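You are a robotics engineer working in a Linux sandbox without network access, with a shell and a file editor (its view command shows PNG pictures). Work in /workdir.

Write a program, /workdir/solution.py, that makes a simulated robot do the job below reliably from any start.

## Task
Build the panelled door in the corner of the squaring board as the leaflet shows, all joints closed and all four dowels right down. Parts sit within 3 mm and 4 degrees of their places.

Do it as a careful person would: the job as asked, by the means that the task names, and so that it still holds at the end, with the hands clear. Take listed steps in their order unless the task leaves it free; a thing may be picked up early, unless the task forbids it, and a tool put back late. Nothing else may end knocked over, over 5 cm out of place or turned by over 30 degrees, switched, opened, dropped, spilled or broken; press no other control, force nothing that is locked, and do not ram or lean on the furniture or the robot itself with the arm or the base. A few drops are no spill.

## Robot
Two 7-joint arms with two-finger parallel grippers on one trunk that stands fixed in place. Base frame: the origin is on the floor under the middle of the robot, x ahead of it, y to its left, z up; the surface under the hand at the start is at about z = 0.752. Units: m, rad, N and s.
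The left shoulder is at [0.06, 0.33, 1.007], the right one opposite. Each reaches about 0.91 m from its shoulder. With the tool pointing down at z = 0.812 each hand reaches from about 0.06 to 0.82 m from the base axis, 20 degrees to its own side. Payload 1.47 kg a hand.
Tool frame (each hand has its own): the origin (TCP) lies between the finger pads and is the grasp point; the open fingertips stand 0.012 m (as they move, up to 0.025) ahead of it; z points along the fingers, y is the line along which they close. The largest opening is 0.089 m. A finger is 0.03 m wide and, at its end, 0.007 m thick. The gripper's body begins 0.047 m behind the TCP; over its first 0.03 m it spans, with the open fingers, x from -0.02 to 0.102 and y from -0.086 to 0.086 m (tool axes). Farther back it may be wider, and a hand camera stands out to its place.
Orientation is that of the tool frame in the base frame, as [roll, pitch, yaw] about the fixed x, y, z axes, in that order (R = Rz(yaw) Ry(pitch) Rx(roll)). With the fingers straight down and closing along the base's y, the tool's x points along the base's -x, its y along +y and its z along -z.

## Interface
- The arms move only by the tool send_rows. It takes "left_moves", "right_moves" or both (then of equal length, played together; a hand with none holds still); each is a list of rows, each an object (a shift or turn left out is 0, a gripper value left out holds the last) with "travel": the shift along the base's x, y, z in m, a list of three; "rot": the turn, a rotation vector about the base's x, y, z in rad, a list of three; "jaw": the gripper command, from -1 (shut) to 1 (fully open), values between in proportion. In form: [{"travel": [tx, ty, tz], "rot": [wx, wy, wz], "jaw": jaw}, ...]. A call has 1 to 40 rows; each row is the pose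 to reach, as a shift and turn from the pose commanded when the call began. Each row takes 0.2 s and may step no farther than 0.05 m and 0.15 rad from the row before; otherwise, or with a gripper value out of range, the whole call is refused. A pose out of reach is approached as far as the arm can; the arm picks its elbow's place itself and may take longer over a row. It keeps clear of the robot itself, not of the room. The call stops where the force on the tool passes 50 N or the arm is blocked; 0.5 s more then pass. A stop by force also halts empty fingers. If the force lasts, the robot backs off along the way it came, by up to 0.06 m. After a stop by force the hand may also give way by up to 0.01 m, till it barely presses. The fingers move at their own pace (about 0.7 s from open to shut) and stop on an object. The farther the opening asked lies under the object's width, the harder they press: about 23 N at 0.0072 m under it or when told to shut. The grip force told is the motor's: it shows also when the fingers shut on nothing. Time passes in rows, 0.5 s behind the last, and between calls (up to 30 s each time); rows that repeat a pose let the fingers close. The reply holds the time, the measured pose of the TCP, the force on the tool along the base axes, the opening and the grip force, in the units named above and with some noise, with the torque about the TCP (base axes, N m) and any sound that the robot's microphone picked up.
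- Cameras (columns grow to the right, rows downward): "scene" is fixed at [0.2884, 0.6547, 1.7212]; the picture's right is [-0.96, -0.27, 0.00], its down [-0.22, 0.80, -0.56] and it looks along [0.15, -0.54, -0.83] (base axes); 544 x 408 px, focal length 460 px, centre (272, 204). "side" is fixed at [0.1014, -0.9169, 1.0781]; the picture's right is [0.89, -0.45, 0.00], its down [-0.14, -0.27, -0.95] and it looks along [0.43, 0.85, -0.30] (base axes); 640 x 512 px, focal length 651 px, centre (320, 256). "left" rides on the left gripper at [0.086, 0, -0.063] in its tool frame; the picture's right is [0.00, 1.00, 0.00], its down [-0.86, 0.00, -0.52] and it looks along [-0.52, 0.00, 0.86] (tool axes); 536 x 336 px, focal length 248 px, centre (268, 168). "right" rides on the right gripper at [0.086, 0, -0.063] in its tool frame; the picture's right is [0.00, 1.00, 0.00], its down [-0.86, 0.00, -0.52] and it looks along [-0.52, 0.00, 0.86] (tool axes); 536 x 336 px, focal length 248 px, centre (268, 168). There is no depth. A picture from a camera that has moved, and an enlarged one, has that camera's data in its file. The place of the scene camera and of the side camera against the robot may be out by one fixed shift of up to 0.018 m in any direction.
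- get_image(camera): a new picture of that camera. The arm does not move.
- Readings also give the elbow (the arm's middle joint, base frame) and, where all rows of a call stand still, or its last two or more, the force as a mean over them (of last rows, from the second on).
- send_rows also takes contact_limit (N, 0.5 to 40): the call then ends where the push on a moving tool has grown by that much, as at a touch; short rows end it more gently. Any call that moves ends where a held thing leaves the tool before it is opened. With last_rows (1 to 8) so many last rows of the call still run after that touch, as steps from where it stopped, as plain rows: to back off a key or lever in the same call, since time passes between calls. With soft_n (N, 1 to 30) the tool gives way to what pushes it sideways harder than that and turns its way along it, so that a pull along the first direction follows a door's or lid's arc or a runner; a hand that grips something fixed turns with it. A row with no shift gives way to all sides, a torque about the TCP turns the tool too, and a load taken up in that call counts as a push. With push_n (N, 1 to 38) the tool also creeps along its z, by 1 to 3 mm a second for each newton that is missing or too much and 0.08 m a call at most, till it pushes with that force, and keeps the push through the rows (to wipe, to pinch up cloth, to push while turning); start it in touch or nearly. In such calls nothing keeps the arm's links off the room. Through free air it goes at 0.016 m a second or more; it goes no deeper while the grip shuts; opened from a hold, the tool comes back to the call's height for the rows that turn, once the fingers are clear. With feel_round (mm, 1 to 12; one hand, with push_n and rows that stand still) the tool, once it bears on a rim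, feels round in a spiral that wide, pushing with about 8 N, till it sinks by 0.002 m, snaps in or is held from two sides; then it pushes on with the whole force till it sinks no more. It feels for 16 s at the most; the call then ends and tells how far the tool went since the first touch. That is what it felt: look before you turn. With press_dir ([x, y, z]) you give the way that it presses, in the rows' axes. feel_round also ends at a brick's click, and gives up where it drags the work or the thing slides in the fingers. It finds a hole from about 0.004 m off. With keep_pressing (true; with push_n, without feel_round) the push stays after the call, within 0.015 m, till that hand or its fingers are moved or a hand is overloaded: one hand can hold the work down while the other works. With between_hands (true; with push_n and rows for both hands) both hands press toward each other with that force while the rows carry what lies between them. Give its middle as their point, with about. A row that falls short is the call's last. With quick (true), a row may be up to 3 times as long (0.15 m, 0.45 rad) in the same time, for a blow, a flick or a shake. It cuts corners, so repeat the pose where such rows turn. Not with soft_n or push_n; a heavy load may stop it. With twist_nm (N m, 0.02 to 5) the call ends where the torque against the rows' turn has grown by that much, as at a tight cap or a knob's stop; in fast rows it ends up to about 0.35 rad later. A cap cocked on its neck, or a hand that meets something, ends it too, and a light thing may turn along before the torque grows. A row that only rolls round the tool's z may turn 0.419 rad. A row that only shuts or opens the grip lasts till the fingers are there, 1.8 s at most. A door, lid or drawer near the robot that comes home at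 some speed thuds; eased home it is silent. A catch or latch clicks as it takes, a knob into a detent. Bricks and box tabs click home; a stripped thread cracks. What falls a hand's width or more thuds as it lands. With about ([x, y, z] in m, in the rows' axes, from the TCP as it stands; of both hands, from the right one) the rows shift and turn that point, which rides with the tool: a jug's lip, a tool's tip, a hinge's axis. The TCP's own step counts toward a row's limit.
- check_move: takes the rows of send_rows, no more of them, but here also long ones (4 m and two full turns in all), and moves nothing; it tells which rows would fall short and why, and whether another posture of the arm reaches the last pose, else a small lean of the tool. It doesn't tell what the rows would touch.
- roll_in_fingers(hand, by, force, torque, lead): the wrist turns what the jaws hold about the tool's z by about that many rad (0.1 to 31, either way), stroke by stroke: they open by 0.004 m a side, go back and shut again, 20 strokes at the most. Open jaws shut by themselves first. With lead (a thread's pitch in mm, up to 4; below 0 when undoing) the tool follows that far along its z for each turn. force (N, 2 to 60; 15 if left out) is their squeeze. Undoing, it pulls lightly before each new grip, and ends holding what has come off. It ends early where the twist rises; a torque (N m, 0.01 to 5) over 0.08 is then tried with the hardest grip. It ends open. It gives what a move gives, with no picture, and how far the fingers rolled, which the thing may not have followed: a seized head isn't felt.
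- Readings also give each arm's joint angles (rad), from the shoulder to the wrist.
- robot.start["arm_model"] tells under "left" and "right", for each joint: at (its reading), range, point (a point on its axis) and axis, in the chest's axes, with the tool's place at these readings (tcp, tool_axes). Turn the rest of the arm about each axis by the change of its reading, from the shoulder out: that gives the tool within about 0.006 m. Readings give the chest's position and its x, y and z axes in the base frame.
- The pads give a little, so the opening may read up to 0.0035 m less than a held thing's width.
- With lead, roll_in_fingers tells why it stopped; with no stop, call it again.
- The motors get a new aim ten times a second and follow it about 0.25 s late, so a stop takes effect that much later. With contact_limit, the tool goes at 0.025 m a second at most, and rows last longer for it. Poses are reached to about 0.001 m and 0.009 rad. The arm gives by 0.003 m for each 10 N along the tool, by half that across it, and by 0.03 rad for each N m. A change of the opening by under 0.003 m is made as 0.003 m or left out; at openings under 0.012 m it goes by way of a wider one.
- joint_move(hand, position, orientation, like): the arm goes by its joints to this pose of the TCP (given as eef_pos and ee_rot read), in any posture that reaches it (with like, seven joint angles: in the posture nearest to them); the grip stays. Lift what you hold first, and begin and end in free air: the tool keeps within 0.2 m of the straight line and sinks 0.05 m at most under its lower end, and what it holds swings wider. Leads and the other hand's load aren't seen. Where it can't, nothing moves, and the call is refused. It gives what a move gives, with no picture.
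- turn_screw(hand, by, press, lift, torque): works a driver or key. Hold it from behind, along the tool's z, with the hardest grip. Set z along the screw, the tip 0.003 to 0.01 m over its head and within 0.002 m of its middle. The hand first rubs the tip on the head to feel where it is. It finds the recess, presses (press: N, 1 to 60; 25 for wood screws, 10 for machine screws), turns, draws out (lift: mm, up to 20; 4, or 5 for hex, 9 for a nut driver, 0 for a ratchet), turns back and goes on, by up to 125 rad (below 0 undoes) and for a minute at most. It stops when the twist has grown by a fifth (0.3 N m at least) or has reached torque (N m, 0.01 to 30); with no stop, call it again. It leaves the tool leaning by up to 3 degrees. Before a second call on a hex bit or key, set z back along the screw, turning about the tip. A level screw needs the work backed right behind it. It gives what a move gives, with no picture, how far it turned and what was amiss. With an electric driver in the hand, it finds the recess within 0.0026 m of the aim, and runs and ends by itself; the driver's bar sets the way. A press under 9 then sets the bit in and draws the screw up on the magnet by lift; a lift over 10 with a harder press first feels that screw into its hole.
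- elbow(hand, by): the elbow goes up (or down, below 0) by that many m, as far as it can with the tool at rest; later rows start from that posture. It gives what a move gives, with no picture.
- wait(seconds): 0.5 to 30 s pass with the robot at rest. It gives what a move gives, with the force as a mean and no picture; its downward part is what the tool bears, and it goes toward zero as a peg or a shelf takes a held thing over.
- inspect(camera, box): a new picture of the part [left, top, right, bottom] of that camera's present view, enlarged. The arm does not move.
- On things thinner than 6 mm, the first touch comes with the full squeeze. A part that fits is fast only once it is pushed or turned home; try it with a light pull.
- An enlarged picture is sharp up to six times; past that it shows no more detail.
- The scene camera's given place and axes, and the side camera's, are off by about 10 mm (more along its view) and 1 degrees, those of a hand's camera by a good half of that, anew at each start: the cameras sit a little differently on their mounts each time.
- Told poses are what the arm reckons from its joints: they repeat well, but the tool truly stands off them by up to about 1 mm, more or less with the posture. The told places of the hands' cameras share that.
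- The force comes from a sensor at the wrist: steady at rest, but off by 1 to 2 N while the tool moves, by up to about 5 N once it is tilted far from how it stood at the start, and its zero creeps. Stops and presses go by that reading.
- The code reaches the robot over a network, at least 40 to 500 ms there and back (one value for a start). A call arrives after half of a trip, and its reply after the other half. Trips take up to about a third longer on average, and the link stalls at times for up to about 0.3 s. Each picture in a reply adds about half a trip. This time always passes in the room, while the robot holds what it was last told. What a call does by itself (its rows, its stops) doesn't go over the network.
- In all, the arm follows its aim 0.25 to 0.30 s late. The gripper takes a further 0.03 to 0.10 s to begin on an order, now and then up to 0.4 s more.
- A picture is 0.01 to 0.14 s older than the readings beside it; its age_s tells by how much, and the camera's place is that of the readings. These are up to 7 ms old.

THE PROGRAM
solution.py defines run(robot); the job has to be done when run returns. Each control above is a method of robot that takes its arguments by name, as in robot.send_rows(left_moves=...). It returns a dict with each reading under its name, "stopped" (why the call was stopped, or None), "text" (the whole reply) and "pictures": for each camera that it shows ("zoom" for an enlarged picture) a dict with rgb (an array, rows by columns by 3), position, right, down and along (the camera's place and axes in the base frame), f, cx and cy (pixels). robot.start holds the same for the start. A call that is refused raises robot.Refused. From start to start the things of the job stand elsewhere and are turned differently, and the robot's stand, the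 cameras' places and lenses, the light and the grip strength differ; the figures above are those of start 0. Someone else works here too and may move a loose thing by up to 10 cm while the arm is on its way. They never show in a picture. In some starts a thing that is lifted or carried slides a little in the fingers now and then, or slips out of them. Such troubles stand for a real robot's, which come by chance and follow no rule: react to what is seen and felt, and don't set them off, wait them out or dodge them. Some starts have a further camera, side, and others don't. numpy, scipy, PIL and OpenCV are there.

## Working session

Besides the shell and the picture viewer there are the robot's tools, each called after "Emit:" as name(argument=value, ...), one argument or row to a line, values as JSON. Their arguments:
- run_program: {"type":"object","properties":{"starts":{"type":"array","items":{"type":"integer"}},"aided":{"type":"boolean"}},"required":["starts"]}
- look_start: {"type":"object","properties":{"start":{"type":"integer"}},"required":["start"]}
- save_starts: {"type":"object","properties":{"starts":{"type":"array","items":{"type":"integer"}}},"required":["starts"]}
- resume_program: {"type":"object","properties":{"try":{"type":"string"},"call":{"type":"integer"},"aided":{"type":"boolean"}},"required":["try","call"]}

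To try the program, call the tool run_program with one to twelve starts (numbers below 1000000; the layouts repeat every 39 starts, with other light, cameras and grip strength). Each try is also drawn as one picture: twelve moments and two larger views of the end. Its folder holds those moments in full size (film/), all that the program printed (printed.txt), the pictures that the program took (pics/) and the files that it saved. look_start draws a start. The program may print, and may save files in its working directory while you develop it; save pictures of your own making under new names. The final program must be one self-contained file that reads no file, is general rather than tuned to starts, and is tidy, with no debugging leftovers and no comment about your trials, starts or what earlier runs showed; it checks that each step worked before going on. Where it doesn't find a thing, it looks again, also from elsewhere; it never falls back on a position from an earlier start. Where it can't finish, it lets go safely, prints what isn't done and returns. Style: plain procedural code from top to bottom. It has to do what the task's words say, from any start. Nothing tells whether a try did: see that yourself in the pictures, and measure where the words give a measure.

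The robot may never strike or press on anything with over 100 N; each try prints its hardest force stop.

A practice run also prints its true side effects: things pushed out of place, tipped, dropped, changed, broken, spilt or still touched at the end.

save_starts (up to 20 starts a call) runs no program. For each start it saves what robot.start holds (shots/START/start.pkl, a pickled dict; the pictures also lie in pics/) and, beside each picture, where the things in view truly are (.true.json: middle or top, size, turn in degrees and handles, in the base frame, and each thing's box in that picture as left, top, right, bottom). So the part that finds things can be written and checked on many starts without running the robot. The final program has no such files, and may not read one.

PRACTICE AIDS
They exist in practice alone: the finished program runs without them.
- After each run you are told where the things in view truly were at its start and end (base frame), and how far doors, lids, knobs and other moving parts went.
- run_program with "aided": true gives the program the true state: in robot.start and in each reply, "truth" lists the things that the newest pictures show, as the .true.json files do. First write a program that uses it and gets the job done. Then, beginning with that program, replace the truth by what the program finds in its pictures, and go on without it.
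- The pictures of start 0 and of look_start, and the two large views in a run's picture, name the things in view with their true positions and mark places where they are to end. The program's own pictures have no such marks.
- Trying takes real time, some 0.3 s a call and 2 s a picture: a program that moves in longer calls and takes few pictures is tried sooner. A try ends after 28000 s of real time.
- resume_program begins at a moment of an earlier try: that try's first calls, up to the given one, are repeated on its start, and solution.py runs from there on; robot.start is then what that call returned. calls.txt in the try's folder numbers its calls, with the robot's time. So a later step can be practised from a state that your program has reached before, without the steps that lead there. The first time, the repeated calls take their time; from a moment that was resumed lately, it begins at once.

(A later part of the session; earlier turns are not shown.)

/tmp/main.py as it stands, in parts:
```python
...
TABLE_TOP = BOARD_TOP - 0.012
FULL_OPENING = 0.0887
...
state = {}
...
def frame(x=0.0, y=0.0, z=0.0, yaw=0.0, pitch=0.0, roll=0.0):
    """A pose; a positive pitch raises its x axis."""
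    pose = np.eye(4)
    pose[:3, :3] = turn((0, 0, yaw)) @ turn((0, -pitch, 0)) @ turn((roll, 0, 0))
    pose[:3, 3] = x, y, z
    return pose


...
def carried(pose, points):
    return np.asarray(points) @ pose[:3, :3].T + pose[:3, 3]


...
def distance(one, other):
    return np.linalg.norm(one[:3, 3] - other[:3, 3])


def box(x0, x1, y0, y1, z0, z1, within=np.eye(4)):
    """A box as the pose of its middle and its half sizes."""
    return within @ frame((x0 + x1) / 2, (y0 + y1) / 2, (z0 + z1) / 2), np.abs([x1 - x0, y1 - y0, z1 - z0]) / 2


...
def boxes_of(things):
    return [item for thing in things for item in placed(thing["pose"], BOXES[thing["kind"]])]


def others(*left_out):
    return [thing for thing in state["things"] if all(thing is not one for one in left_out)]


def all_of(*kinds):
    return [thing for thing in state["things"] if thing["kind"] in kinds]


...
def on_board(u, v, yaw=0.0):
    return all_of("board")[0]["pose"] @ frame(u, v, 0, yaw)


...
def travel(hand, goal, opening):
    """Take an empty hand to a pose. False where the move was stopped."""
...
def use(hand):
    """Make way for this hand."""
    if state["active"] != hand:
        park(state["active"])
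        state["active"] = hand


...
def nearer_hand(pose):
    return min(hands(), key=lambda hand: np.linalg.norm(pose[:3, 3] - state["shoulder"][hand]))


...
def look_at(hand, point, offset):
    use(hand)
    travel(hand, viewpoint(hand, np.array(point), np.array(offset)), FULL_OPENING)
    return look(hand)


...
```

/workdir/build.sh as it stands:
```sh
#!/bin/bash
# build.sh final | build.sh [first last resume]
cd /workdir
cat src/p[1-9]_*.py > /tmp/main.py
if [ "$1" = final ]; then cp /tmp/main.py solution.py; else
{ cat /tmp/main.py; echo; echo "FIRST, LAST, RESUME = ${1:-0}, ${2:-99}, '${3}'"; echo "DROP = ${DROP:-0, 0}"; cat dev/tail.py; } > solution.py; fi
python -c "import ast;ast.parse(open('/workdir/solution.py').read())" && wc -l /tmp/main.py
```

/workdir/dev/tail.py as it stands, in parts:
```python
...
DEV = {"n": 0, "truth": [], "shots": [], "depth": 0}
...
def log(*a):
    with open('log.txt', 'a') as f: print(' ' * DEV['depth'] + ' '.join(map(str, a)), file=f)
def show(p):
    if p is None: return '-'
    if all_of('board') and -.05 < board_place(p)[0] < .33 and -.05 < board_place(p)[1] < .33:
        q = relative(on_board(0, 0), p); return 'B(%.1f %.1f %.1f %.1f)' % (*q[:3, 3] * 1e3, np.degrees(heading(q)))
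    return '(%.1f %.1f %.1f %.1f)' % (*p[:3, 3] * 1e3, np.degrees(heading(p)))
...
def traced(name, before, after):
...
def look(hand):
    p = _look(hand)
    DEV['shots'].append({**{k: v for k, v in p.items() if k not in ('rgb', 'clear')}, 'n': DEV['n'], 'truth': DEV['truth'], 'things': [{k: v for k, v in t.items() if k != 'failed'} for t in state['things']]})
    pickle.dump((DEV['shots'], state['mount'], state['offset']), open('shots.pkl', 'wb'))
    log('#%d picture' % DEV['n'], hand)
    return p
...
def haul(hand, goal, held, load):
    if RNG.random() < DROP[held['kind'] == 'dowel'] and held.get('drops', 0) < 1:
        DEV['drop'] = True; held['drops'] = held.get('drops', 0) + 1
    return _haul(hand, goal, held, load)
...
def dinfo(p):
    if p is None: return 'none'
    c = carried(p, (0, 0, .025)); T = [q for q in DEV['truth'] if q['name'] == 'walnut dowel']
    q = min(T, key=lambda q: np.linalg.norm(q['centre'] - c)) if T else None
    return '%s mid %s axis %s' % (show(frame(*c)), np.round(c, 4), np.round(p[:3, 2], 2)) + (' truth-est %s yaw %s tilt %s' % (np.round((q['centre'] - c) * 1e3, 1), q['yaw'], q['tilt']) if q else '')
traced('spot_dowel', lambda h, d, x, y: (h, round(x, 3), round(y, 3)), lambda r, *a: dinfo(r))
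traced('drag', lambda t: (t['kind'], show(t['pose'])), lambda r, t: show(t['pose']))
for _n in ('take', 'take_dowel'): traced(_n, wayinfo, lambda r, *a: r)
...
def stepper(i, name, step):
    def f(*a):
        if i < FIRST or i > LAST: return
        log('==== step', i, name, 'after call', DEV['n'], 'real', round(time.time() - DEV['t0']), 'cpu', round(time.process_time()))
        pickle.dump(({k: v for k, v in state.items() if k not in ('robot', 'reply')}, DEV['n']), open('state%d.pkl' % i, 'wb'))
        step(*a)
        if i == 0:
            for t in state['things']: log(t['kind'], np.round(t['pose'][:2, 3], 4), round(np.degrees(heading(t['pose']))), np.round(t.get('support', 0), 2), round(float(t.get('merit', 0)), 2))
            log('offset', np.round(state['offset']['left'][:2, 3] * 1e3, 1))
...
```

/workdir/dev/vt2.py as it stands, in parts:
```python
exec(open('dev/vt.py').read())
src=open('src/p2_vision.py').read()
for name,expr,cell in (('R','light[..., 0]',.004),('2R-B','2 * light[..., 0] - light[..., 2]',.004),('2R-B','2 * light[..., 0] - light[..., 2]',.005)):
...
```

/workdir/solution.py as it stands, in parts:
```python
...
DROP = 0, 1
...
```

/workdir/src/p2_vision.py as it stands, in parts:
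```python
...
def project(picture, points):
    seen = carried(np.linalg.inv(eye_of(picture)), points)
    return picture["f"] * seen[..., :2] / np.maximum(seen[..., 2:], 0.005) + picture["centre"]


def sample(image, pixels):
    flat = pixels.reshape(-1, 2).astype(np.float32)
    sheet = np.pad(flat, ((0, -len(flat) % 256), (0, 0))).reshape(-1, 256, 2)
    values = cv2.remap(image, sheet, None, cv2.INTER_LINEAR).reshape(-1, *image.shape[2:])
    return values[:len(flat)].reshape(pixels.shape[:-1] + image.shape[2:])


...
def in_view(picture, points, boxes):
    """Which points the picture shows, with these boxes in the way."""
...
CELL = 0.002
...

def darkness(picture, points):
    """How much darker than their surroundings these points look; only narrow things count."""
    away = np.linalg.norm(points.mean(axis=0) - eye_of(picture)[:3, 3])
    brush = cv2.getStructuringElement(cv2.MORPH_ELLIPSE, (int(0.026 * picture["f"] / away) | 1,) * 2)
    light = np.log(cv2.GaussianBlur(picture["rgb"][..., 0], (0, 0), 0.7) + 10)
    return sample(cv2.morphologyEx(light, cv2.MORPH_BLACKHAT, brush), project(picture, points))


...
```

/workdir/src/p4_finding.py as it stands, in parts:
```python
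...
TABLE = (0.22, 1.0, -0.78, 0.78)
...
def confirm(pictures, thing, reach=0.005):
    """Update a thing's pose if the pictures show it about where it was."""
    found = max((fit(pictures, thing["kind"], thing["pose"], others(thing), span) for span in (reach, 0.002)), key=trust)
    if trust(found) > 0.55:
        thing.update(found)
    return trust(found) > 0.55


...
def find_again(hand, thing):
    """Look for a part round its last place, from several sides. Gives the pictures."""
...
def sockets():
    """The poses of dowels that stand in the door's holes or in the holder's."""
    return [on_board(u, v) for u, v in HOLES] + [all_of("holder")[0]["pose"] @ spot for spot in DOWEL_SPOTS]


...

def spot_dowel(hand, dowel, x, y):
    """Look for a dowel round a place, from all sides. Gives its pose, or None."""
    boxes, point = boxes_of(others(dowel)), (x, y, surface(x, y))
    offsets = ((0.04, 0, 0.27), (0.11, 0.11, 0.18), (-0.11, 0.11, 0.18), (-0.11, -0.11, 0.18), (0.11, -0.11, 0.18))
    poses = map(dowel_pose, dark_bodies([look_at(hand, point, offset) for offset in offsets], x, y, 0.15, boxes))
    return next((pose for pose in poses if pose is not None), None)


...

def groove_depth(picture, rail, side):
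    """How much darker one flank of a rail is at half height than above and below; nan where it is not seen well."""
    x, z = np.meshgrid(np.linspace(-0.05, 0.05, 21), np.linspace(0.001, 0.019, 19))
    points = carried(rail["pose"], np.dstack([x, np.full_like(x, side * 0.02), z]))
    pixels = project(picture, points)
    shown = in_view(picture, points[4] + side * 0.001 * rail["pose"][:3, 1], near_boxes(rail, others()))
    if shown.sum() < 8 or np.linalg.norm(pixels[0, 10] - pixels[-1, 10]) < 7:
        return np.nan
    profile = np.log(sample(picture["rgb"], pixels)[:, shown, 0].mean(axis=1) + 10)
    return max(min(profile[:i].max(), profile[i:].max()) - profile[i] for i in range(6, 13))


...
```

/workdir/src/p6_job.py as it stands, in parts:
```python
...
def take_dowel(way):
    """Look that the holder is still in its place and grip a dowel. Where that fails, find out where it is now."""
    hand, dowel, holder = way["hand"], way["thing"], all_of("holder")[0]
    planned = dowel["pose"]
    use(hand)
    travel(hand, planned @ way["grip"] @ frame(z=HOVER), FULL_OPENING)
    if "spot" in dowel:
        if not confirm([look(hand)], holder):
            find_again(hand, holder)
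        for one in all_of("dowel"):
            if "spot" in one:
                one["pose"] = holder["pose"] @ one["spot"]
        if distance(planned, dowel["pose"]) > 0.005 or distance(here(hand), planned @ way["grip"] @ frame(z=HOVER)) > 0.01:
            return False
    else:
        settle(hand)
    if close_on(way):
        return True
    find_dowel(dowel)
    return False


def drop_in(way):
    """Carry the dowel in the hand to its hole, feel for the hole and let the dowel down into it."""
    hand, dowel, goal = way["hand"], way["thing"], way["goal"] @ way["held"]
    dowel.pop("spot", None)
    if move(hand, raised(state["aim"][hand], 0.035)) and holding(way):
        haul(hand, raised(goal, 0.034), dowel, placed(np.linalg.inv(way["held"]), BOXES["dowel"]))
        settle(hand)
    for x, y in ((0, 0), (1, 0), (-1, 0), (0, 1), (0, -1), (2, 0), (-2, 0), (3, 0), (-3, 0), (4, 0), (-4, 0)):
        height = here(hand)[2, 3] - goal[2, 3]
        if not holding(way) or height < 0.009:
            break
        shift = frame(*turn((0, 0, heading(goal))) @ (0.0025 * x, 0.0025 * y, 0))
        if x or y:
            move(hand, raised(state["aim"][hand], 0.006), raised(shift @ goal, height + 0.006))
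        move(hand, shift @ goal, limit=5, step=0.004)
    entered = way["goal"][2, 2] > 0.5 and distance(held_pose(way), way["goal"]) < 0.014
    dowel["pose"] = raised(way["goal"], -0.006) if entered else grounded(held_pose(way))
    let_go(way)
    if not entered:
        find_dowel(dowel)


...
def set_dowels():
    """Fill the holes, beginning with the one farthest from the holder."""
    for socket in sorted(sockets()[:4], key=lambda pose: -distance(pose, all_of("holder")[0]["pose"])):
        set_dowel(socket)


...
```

View /tmp/a.png

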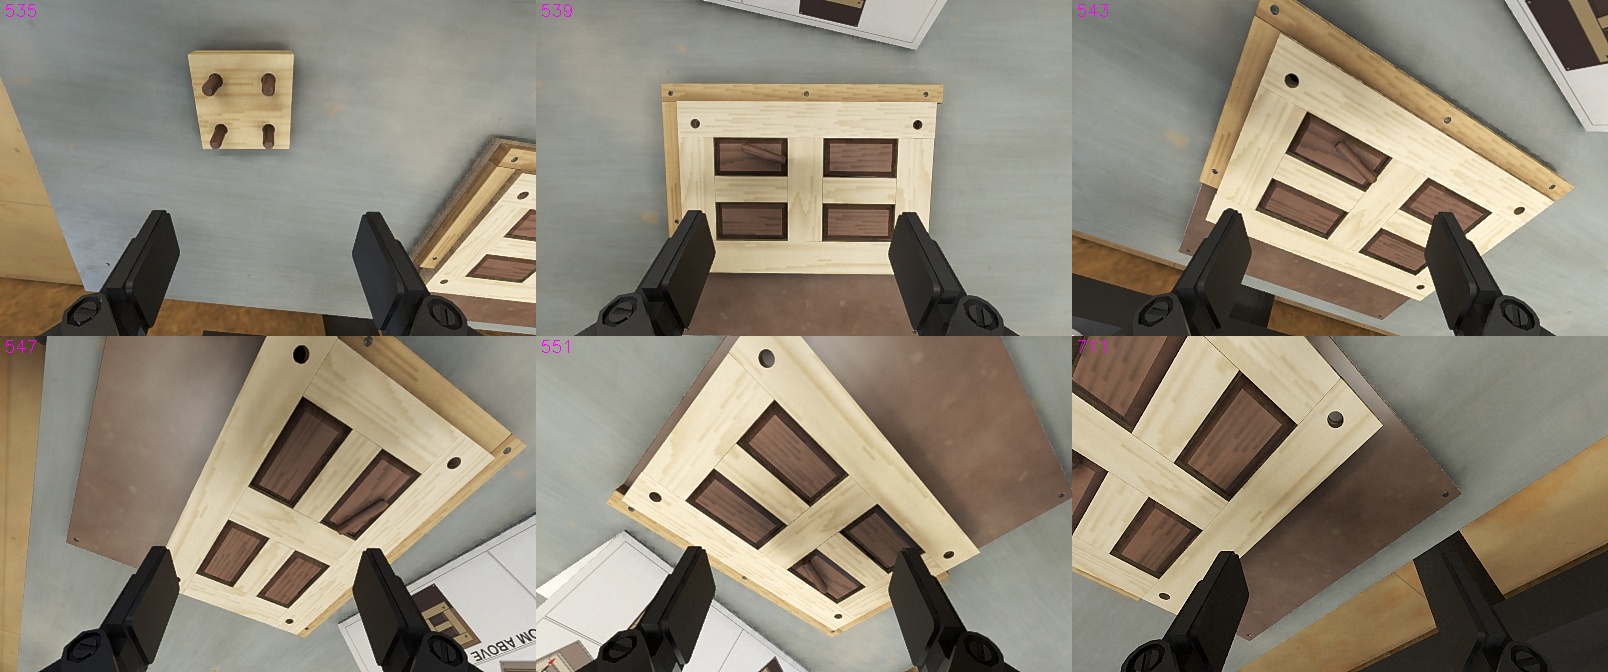

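```bash
cd /workdir && python - <<'E'
p='src/p2_vision.py';s=open(p).read()
s=s[:s.index('def darkness(')]
s+='''def change_since(earlier, picture):
    """How much each pixel of a picture differs from an earlier one that was taken from the same place."""
    marks = carried(picture["hand pose"], [(x, y, -0.2) for x in (-0.1, 0.05) for y in (-0.1, 0.1)])
    warp = cv2.getPerspectiveTransform(*(np.float32(project(one, marks)) for one in (earlier, picture)))
    then, now = (np.log(cv2.GaussianBlur(one["rgb"][..., 0], (0, 0), 0.7) + 15) for one in (earlier, picture))
    then = cv2.warpPerspective(then, warp, now.shape[::-1], borderMode=cv2.BORDER_REPLICATE)
    now -= np.median(now - then)
    change = np.maximum(now - cv2.dilate(then, None), cv2.erode(then, None) - now)
    return cv2.morphologyEx(cv2.GaussianBlur(change, (0, 0), 0.7), cv2.MORPH_CLOSE, np.ones((7, 7)))


def new_bodies(pictures, changes, region, boxes, shunned):
    """Clouds of points that have changed in all pictures that show them past the boxes, the largest first."""
    xs, ys, zs = (np.arange(low, high, CELL) for low, high in (region[:2], region[2:], TABLE_TOP + np.array([0.004, 0.07])))
    grid = np.stack(np.meshgrid(xs, ys, zs, indexing="ij"), axis=3)
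    changed = np.array([sample(change * picture["clear"], project(picture, grid)) > 0.1
                        for picture, change in zip(pictures, changes)])
    solid = changed.sum(axis=0) >= 3
    points = grid[solid]
    keep = np.ones(len(points), bool)
    for picture, differs in zip(pictures, changed[:, solid]):
        keep &= differs | ~in_view(picture, points, boxes)
    for middle, half in boxes + shunned:
        keep &= (np.abs(carried(np.linalg.inv(middle), points)) - half).max(axis=1) > 0.002
    solid[solid.copy()] = keep
    labels, count = label(solid)
    return [grid[labels == 1 + k] for k in np.argsort(-np.bincount(labels[solid] - 1, minlength=count))[:5]]
'''
open(p,'w').write(s)

p='src/p4_finding.py';s=open(p).read()
old=s[s.index('def spot_dowel('):s.index('def groove_depth(')]
s=s.replace(old,'''def view_dowel_paths():
    """Take pictures of the door and of the way to the holder, to tell later where a dropped dowel lies."""
    door, holder = on_board(0.101, 0.145), all_of("holder")[0]["pose"]
    hand = nearer_hand(holder)
    state["earlier"] = [look_at(hand, door[:3, 3] + share * (holder - door)[:3, 3], (*offset, 0.26)) for share, offset in (
        (0, (0.14, 0)), (0, (-0.04, -0.16)), (0, (-0.04, 0.16)), (0.7, (-0.04, 0.16)), (0.7, (0.14, 0)), (0.7, (-0.04, -0.16)))]


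def find_dowel(dowel):
    """Find a dowel by what has changed round the door. Where nothing has, it stands in the holder."""
    pictures = []
    for earlier in state["earlier"]:
        use(earlier["hand"])
        travel(earlier["hand"], earlier["hand pose"], FULL_OPENING)
        pictures.append(look(earlier["hand"]))
    taken = sockets()[4:] + [one["pose"] for one in all_of("dowel") if one is not dowel]
    shunned = [box(-0.009, 0.009, -0.009, 0.009, 0, 0.06, pose) for pose in taken]
    clouds = new_bodies(pictures, list(map(change_since, state["earlier"], pictures)), TABLE, boxes_of(others(dowel)), shunned)
    poses = [pose for pose in map(dowel_pose, clouds) if pose is not None]
    dowel["pose"] = poses[0] if poses else all_of("holder")[0]["pose"] @ dowel["spot"]


''')
open(p,'w').write(s)

p='src/p6_job.py';s=open(p).read()
s=s.replace('''    dowel.pop("spot", None)
''','')
s=s.replace('''    if "spot" in dowel:
        if not confirm([look(hand)], holder):
            find_again(hand, holder)
        for one in all_of("dowel"):
            if "spot" in one:
                one["pose"] = holder["pose"] @ one["spot"]
''','''    stored = [one for one in all_of("dowel") if distance(one["pose"], holder["pose"] @ one["spot"]) < 0.001]
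    if any(one is dowel for one in stored):
        if not confirm([look(hand)], holder):
            find_again(hand, holder)
        for one in stored:
            one["pose"] = holder["pose"] @ one["spot"]
''')
s=s.replace('''    for socket in sorted(sockets()[:4]''','''    view_dowel_paths()
    for socket in sorted(sockets()[:4]''')
open(p,'w').write(s)

p='dev/tail.py';s=open(p).read()
s=s.replace('''traced('spot_dowel', lambda h, d, x, y: (h, round(x, 3), round(y, 3)), lambda r, *a: dinfo(r))
''','''_find_dowel = find_dowel
def find_dowel(d):
    n0 = len(DEV['shots']); log('>find_dowel', show(d['pose']), np.round(d['pose'][:2, 3], 3)); _find_dowel(d); log('<find_dowel', dinfo(d['pose']))
    T = {tuple(q['centre']): q for s in DEV['shots'][n0:] for q in s['truth'] if q['name'] == 'walnut dowel'}
    T = [q for q in T.values() if all(np.linalg.norm(q['centre'] - carried(o['pose'], (0, 0, .025))) > .008 for o in all_of('dowel') if o is not d)]
    if T and CHEAT:
        q = T[-1]; log('!! TRUE', q['centre'], q['yaw'], q['tilt'])
        if np.linalg.norm(q['centre'] - carried(d['pose'], (0, 0, .025))) > .006:
            log('!! CHEAT'); d['pose'] = frame(*q['centre'], np.radians(q['yaw'] + 90), -np.radians(q['tilt'])) @ frame(z=-.025)
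CHEAT = True
''')
s=s.replace("for k, v in state.items() if k not in ('robot', 'reply')","for k, v in state.items() if k not in ('robot', 'reply', 'earlier')")
s=s.replace("held.get('drops', 0) < 1","held.get('drops', 0) < (DROP + (1,))[2]")
open(p,'w').write(s)
E
DROP="0, 1" ./build.sh 12 99 015_start7
```

```text
1427 /tmp/main.py
```

Emit:
resume_program(
  try="runs/015_start7",
  call=515,
  aided=true,
)

```text
start 7: the program ran to its end; ended at 1010 s after 64 calls; force stops 0; side effects: none; picture: runs/017_start7/film.png
truly, at the start (base frame, m): door stile middle [0.594, 0.216, 0.75], turned -4.0 degrees; end rail middle [0.535, 0.364, 0.75], turned -90.0 degrees; short muntin middle [0.708, -0.249, 0.75], turned -108.0 degrees; raised panel middle [0.552, -0.221, 0.75], turned -89.0 degrees; raised panel middle [0.464, -0.229, 0.75], turned -77.0 degrees; door stile middle [0.579, 0.298, 0.75], turned -2.0 degrees; end rail middle [0.532, 0.506, 0.75], turned 37.0 degrees; short muntin middle [0.576, -0.501, 0.75], turned 9.0 degrees; raised panel middle [0.605, -0.354, 0.75], turned -87.0 degrees; raised panel middle [0.467, -0.366, 0.75], turned -96.0 degrees; lock rail middle [0.869, -0.324, 0.75], turned 104.0 degrees; walnut dowel middle [0.74, 0.441, 0.771], turned -81.0 degrees; walnut dowel middle [0.783, 0.448, 0.771], turned -81.0 degrees; walnut dowel middle [0.747, 0.398, 0.771], turned -81.0 degrees; walnut dowel middle [0.79, 0.405, 0.771], turned -81.0 degrees; peg holder middle [0.765, 0.423, 0.752], turned -81.0 degrees
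truly, at the end (base frame, m): door stile middle [0.726, 0.0, 0.762], turned -90.0 degrees; end rail middle [0.645, 0.125, 0.762], turned -90.0 degrees; short muntin middle [0.647, 0.063, 0.762], turned -90.0 degrees; raised panel middle [0.684, 0.063, 0.762], turned -90.0 degrees; raised panel middle [0.684, -0.062, 0.762], turned -90.0 degrees; door stile middle [0.565, 0.001, 0.762], turned 90.0 degrees; end rail middle [0.645, -0.124, 0.762], turned 90.0 degrees; short muntin middle [0.646, -0.062, 0.762], turned 90.0 degrees; raised panel middle [0.608, 0.063, 0.762], turned 90.0 degrees; raised panel middle [0.608, -0.062, 0.762], turned -90.0 degrees; lock rail middle [0.645, 0.001, 0.762], turned 90.0 degrees; walnut dowel middle [0.74, 0.441, 0.771], turned -81.0 degrees; walnut dowel middle [0.783, 0.448, 0.771], turned -81.0 degrees; walnut dowel middle [0.698, 0.088, 0.777], turned -39.0 degrees; walnut dowel middle [0.79, 0.405, 0.771], turned -81.0 degrees; peg holder middle [0.765, 0.423, 0.752], turned -81.0 degrees
 479, in new_bodies
    changed = np.array([sample(change * picture["clear"], project(picture, grid)) > 0.1
                        ~~~~~~^^^^^^^^^^^^^^^^^^^^^^^^^^^^^^^^^^^^^^^^^^^^^^^^^^^
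  File "solution.py", line 284, in sample
    values = cv2.remap(image, sheet, None, cv2.INTER_LINEAR).reshape(-1, *image.shape[2:])
             ~~~~~~~~~^^^^^^^^^^^^^^^^^^^^^^^^^^^^^^^^^^^^^^
cv2.error: OpenCV(4.12.0) /io/opencv/modules/imgproc/src/imgwarp.cpp:1713: error: (-215:Assertion failed) dst.cols < SHRT_MAX && dst.rows < SHRT_MAX && src.cols < SHRT_MAX && src.rows < SHRT_MAX in function 'remap'
```

```bash
cd /workdir; cat > dev/dl.sh <<'E'
#!/bin/bash
sed -n '/==== step 12/,$p' /workdir/runs/$1/log.txt | grep -E "====|!!|take_dowel|find_dowel|press_down [TF]|STOP|stopped|Error|line [0-9]|confirm F" | grep -v "held thing left\|<take_dowel True" | sed 's/ F \[/ [/; s/ j3,5,7 [-0-9. ]* t / t /; s/stopped in row \([0-9]*\) ([a-z]* hand): the force on the tool changed.*/STOP\1/; s/  */ /g' | cut -c1-160
E
chmod +x dev/dl.sh; dev/dl.sh 017_start7
```

```text
==== step 12 the dowels after call 515 real 0 cpu 1
>take_dowel left dowel cost 0.0 shift 0 z 57.1 ypr [0. 0. 0.] open 24 from (746.7 398.6 746.0 9.3) to B(177.0 270.0 6.0 150.0)
 !! DROP INJECTED at row 9 of 20 B(70.0 114.6 105.7 163.3)
 >find_dowel B(69.9 114.5 0.0 163.3) [0.676 0.031]
 File "solution.py", line 1549, in run
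 File "solution.py", line 1423, in run
 File "solution.py", line 1533, in f
 File "solution.py", line 1370, in set_dowels
 File "solution.py", line 1357, in set_dowel
 File "solution.py", line 1474, in f
 File "solution.py", line 1333, in drop_in
 find_dowel(dowel)
 File "solution.py", line 1514, in find_dowel
 n0 = len(DEV['shots']); log('>find_dowel', show(d['pose']), np.round(d['pose'][:2, 3], 3)); _find_dowel(d); log('<find_dowel', dinfo(d['pose']))
 File "solution.py", line 873, in find_dowel
 File "solution.py", line 479, in new_bodies
 File "solution.py", line 284, in sample
==== end 579 real 124 cpu 5
```

```bash
cd /workdir && ls && wc -l src/*.py && cat build.sh && cat src/p1_geometry.py
```

```text
build.sh
dev
pics
runs
shots
solution.py
src
start0
  265 src/p1_geometry.py
  225 src/p2_vision.py
  196 src/p3_motion.py
  221 src/p4_finding.py
  255 src/p5_handling.py
  265 src/p6_job.py
 1427 total
#!/bin/bash
# build.sh final | build.sh [first last resume]
cd /workdir
cat src/p[1-9]_*.py > /tmp/main.py
if [ "$1" = final ]; then cp /tmp/main.py solution.py; else
{ cat /tmp/main.py; echo; echo "FIRST, LAST, RESUME = ${1:-0}, ${2:-99}, '${3}'"; echo "DROP = ${DROP:-0, 0}"; cat dev/tail.py; } > solution.py; fi
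python -c "import ast;ast.parse(open('/workdir/solution.py').read())" && wc -l /tmp/main.py
"""Build the panelled door in the corner of the squaring board.

Poses are 4 x 4 matrices in the base frame (m, rad). A hand's frame lies at its TCP, with z up along the
hand and x toward its camera. A part's frame lies in the middle of its underside, with x along it and the
groove of a stile or end rail toward -y. The board's frame lies in the corner between its fences, with
x ("u") toward the robot and y ("v") to the right.
"""
import functools
import itertools

import cv2
import numpy as np
from scipy.ndimage import gaussian_filter1d, label
from scipy.spatial.transform import Rotation

PI = np.pi
SIDES = {"left": 1, "right": -1}
BOARD_TOP = 0.752
TABLE_TOP = BOARD_TOP - 0.012
FULL_OPENING = 0.0887
COUNTS = {"stile": 2, "end rail": 2, "lock rail": 1, "holder": 1, "muntin": 2, "panel": 4}

state = {}


class Unfinished(Exception):
    """The job cannot go on."""


# ---------------------------------------------------------------- geometry

def turn(vector):
    return cv2.Rodrigues(np.asarray(vector, float))[0]


def turn_vector(matrix):
    return Rotation.from_matrix(matrix[:3, :3]).as_rotvec()


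def frame(x=0.0, y=0.0, z=0.0, yaw=0.0, pitch=0.0, roll=0.0):
    """A pose; a positive pitch raises its x axis."""
    pose = np.eye(4)
    pose[:3, :3] = turn((0, 0, yaw)) @ turn((0, -pitch, 0)) @ turn((roll, 0, 0))
    pose[:3, 3] = x, y, z
    return pose


def raised(pose, height):
    return frame(z=height) @ pose


def nudged(pose, change):
    """The pose after a shift and a turn (six numbers) in its own axes."""
    step = frame(*change[:3])
    step[:3, :3] = turn(change[3:])
    return pose @ step


def carried(pose, points):
    return np.asarray(points) @ pose[:3, :3].T + pose[:3, 3]


def relative(base, pose):
    return np.linalg.inv(base) @ pose


def heading(pose):
    return np.arctan2(pose[1, 0], pose[0, 0])


def wrapped(angle, period=2 * PI):
    return (angle + period / 2) % period - period / 2


def distance(one, other):
    return np.linalg.norm(one[:3, 3] - other[:3, 3])


def box(x0, x1, y0, y1, z0, z1, within=np.eye(4)):
    """A box as the pose of its middle and its half sizes."""
    return within @ frame((x0 + x1) / 2, (y0 + y1) / 2, (z0 + z1) / 2), np.abs([x1 - x0, y1 - y0, z1 - z0]) / 2


def slab(length, width, z0, z1):
    return box(-length / 2, length / 2, -width / 2, width / 2, z0, z1)


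def ground(z):
    return box(0, 2, -1, 1, z - 0.1, z)


def placed(pose, boxes):
    return [(pose @ middle, half) for middle, half in boxes]


def corners(middle, half):
    return carried(middle, np.array(list(itertools.product((-1, 1), repeat=3))) * half)


def lowest(boxes):
    return min(middle[2, 3] - np.abs(middle[2, :3]) @ half for middle, half in boxes)


def clearance(these, those):
    """The smallest gap between two sets of boxes, negative where they overlap."""
    if not these or not those:
        return 1.0
    (one, half_one), (other, half_other) = (map(np.array, zip(*boxes)) for boxes in (these, those))
    apart = np.linalg.norm(one[:, None, :3, 3] - other[:, :3, 3], axis=2)
    apart -= np.linalg.norm(half_one, axis=1)[:, None] + np.linalg.norm(half_other, axis=1)
    i, j = np.nonzero(apart <= max(apart.min(), 0.03))
    a, b = one[i, :3, :3].transpose(0, 2, 1), other[j, :3, :3].transpose(0, 2, 1)
    axes = np.concatenate([a, b, np.cross(a[:, :, None], b[:, None]).reshape(-1, 9, 3)], axis=1)
    gaps = np.abs(np.einsum("nak,nk->na", axes, one[i, :3, 3] - other[j, :3, 3]))
    for own, half in ((a, half_one[i]), (b, half_other[j])):
        gaps -= np.einsum("nab,nb->na", np.abs(axes @ own.transpose(0, 2, 1)), half)
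    length = np.linalg.norm(axes, axis=2)
    return np.where(length > 0.05, gaps / np.maximum(length, 0.05), -1).max(axis=1).min()


def fingertip(opening):
    """How far the fingertips stand out beyond the TCP."""
    return np.sqrt(0.055 ** 2 - (opening / 2 - 0.009) ** 2) - 0.0298


def finger_boxes(opening):
    end, inner = -fingertip(opening), opening / 2
    return [part for s in (1, -1) for part in (
        box(-0.015, 0.015, s * inner, s * (inner + 0.0065), end, end + 0.04),
        box(-0.009, 0.009, s * inner, s * (inner + 0.0125), end + 0.008, end + 0.04),
        box(-0.02, 0.02, s * inner, s * (inner + 0.025), end + 0.04, end + 0.055))]


def palm_boxes(opening):
    return [box(-0.02, 0.02, -opening / 2 - 0.042, opening / 2 + 0.042, 0.055 - fingertip(opening), 0.08),
            box(-0.06, 0.05, -0.055, 0.055, 0.047, 0.3), box(0.05, 0.115, -0.025, 0.025, 0.047, 0.11)]


# ---------------------------------------------------------------- shapes of the things

BRIGHT, RED, ANY = range(3)
SIDE, END, HOLE = range(3)


def line(start, end, contrast=BRIGHT, outward=None, group=None):
    """Short pieces of an edge: middle, half run, outward normal, contrast and group. Outside is to the right."""
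    start, end = np.array(start), np.array(end)
    run, length = end - start, np.linalg.norm(end - start)
    count = int(np.clip(length / 0.005, 1, 24))
    outward = np.cross(run / length, (0, 0, 1)) if outward is None else outward
    group = (END if abs(outward[0]) > 0.7 else SIDE) if group is None else group
    return [[*(start + run * (i + 0.5) / count), *(run / length * min(length / 2, 0.002)), *outward, contrast, group]
            for i in range(count)]


def rectangle(length, width, z, contrast=BRIGHT, inset=0.002):
    x, y = length / 2, width / 2
    return [piece for s in (1, -1) for piece in
            line((s * (x - inset), s * y, z), (s * (inset - x), s * y, z), contrast)
            + line((s * x, s * (inset - y), z), (s * x, s * (y - inset), z), contrast)]


def hole(x, y, z, radius):
    pieces = []
    for angle in np.arange(8) * PI / 4:
        ray, along = np.array([np.cos(angle), np.sin(angle), 0]), np.array([np.sin(angle), -np.cos(angle), 0])
        rim = np.array([x, y, z]) + radius * ray
        pieces += line(rim - 0.001 * along, rim + 0.001 * along, group=HOLE)
    return pieces


def tenoned(body, width, length, tongue):
    """The edges of a rail or muntin."""
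    pieces = []
    for s in (1, -1):
        x, y, tip, side = s * body / 2, s * width / 2, s * length / 2, s * tongue / 2
        pieces += line((x - s * 0.002, y, 0.02), (s * 0.002 - x, y, 0.02))
        pieces += line((x, s * 0.002 - y, 0.02), (x, -side - s * 0.001, 0.02))
        pieces += line((x, side + s * 0.001, 0.02), (x, y - s * 0.002, 0.02))
        pieces += line((tip, s * 0.003 - side, 0.013), (tip, side - s * 0.003, 0.013))
        if length - body > 0.03:
            pieces += line((x + s * 0.004, -side, 0.013), (tip - s * 0.004, -side, 0.013))
            pieces += line((tip - s * 0.004, side, 0.013), (x + s * 0.004, side, 0.013))
    return pieces


def board_edges():
    fence = [(-0.02, -0.02), (0.161, -0.02), (0.161, 0), (0, 0), (0, 0.3), (-0.02, 0.3), (-0.02, -0.02)]
    plate = [(0.175, -0.02), (0.301, -0.02), (0.301, 0.3), (0.015, 0.3)]
    pieces = []
    for points, z, contrast in ((fence, 0.012, BRIGHT), (plate, 0.0, RED)):
        for start, end in zip(points, points[1:]):
            start, end = np.array([*start, z]), np.array([*end, z])
            inset = 0.003 * (end - start) / np.linalg.norm(end - start)
            pieces += line(start + inset, end - inset, contrast)
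    return pieces


LEAN = 0.47
RAIL_EDGES = tenoned(0.1218, 0.04, 0.1778, 0.026)
RAIL_BOXES = [slab(0.122, 0.04, 0, 0.02), slab(0.178, 0.026, 0.007, 0.013)]
EDGES = {kind: np.array(pieces) for kind, pieces in {
    "stile": rectangle(0.29, 0.04, 0.02) + hole(0.125, -0.005, 0.02, 0.0052) + hole(-0.125, -0.005, 0.02, 0.0052),
    "end rail": RAIL_EDGES + hole(0.076, 0, 0.013, 0.0055) + hole(-0.076, 0, 0.013, 0.0055),
    "lock rail": RAIL_EDGES,
    "muntin": tenoned(0.0844, 0.03, 0.0968, 0.016),
    "panel": rectangle(0.0968, 0.058, 0.0125, RED, 0.004) + rectangle(0.0826, 0.0434, 0.0125, ANY)
    + rectangle(0.0702, 0.0312, 0.02, ANY),
    "holder": rectangle(0.084, 0.084, 0.024),
    "board": board_edges(),
    "leaflet": line((0, 0.208, 0.002), (0, -0.208, 0.002)) + [
        piece for s in (1, -1) for piece in
        line((0.005, s * 0.21, 0.01), (0.08 * np.sin(LEAN), s * 0.21, 0.08 * np.cos(LEAN)), outward=(0, s, 0))],
}.items()}
BOXES = {
    "stile": [slab(0.29, 0.04, 0, 0.02)],
    "end rail": RAIL_BOXES,
    "lock rail": RAIL_BOXES,
    "muntin": [slab(0.0844, 0.03, 0, 0.02), slab(0.0968, 0.016, 0.007, 0.013)],
    "panel": [slab(0.0968, 0.058, 0.0075, 0.0125), slab(0.0702, 0.0312, 0, 0.02)],
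    "holder": [slab(0.084, 0.084, 0, 0.024)],
    "dowel": [slab(0.01, 0.01, 0, 0.05)],
    "board": [box(-0.02, 0.301, -0.02, 0.3, -0.012, 0), box(-0.02, 0, -0.02, 0.3, 0, 0.012),
              box(0, 0.161, -0.02, 0, 0, 0.012)],
    "leaflet": [box(0, 0.08, -0.21, 0.21, 0, 0.3, frame(pitch=-LEAN)), box(0.1, 0.193, -0.21, 0.21, 0, 0.15)],
}


def boxes_of(things):
    return [item for thing in things for item in placed(thing["pose"], BOXES[thing["kind"]])]


def others(*left_out):
    return [thing for thing in state["things"] if all(thing is not one for one in left_out)]


def all_of(*kinds):
    return [thing for thing in state["things"] if thing["kind"] in kinds]


def obstacles(things, floor):
    """The boxes of these things that stand higher than the floor."""
    return [(middle, half) for middle, half in boxes_of(things)
            if middle[2, 3] + np.abs(middle[2, :3]) @ half > floor + 0.002]


def surface(x, y):
    """The height of the table at a place, or of the flat thing that lies there."""
    flat = boxes_of(others(*all_of("dowel", "leaflet")))
    return max([TABLE_TOP] + [middle[2, 3] + half[2] for middle, half in flat
                              if clearance([box(x, x, y, y, 0, 2)], [(middle, half)]) < 0.002])


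def on_board(u, v, yaw=0.0):
    return all_of("board")[0]["pose"] @ frame(u, v, 0, yaw)


def board_place(pose):
    return relative(on_board(0, 0), pose)[:2, 3]


def grounded(pose):
    """The pose laid level on the board or the table."""
    u, v = board_place(pose)
    return frame(*pose[:2, 3], BOARD_TOP if -0.02 < u < 0.301 and -0.02 < v < 0.3 else TABLE_TOP, heading(pose))
```

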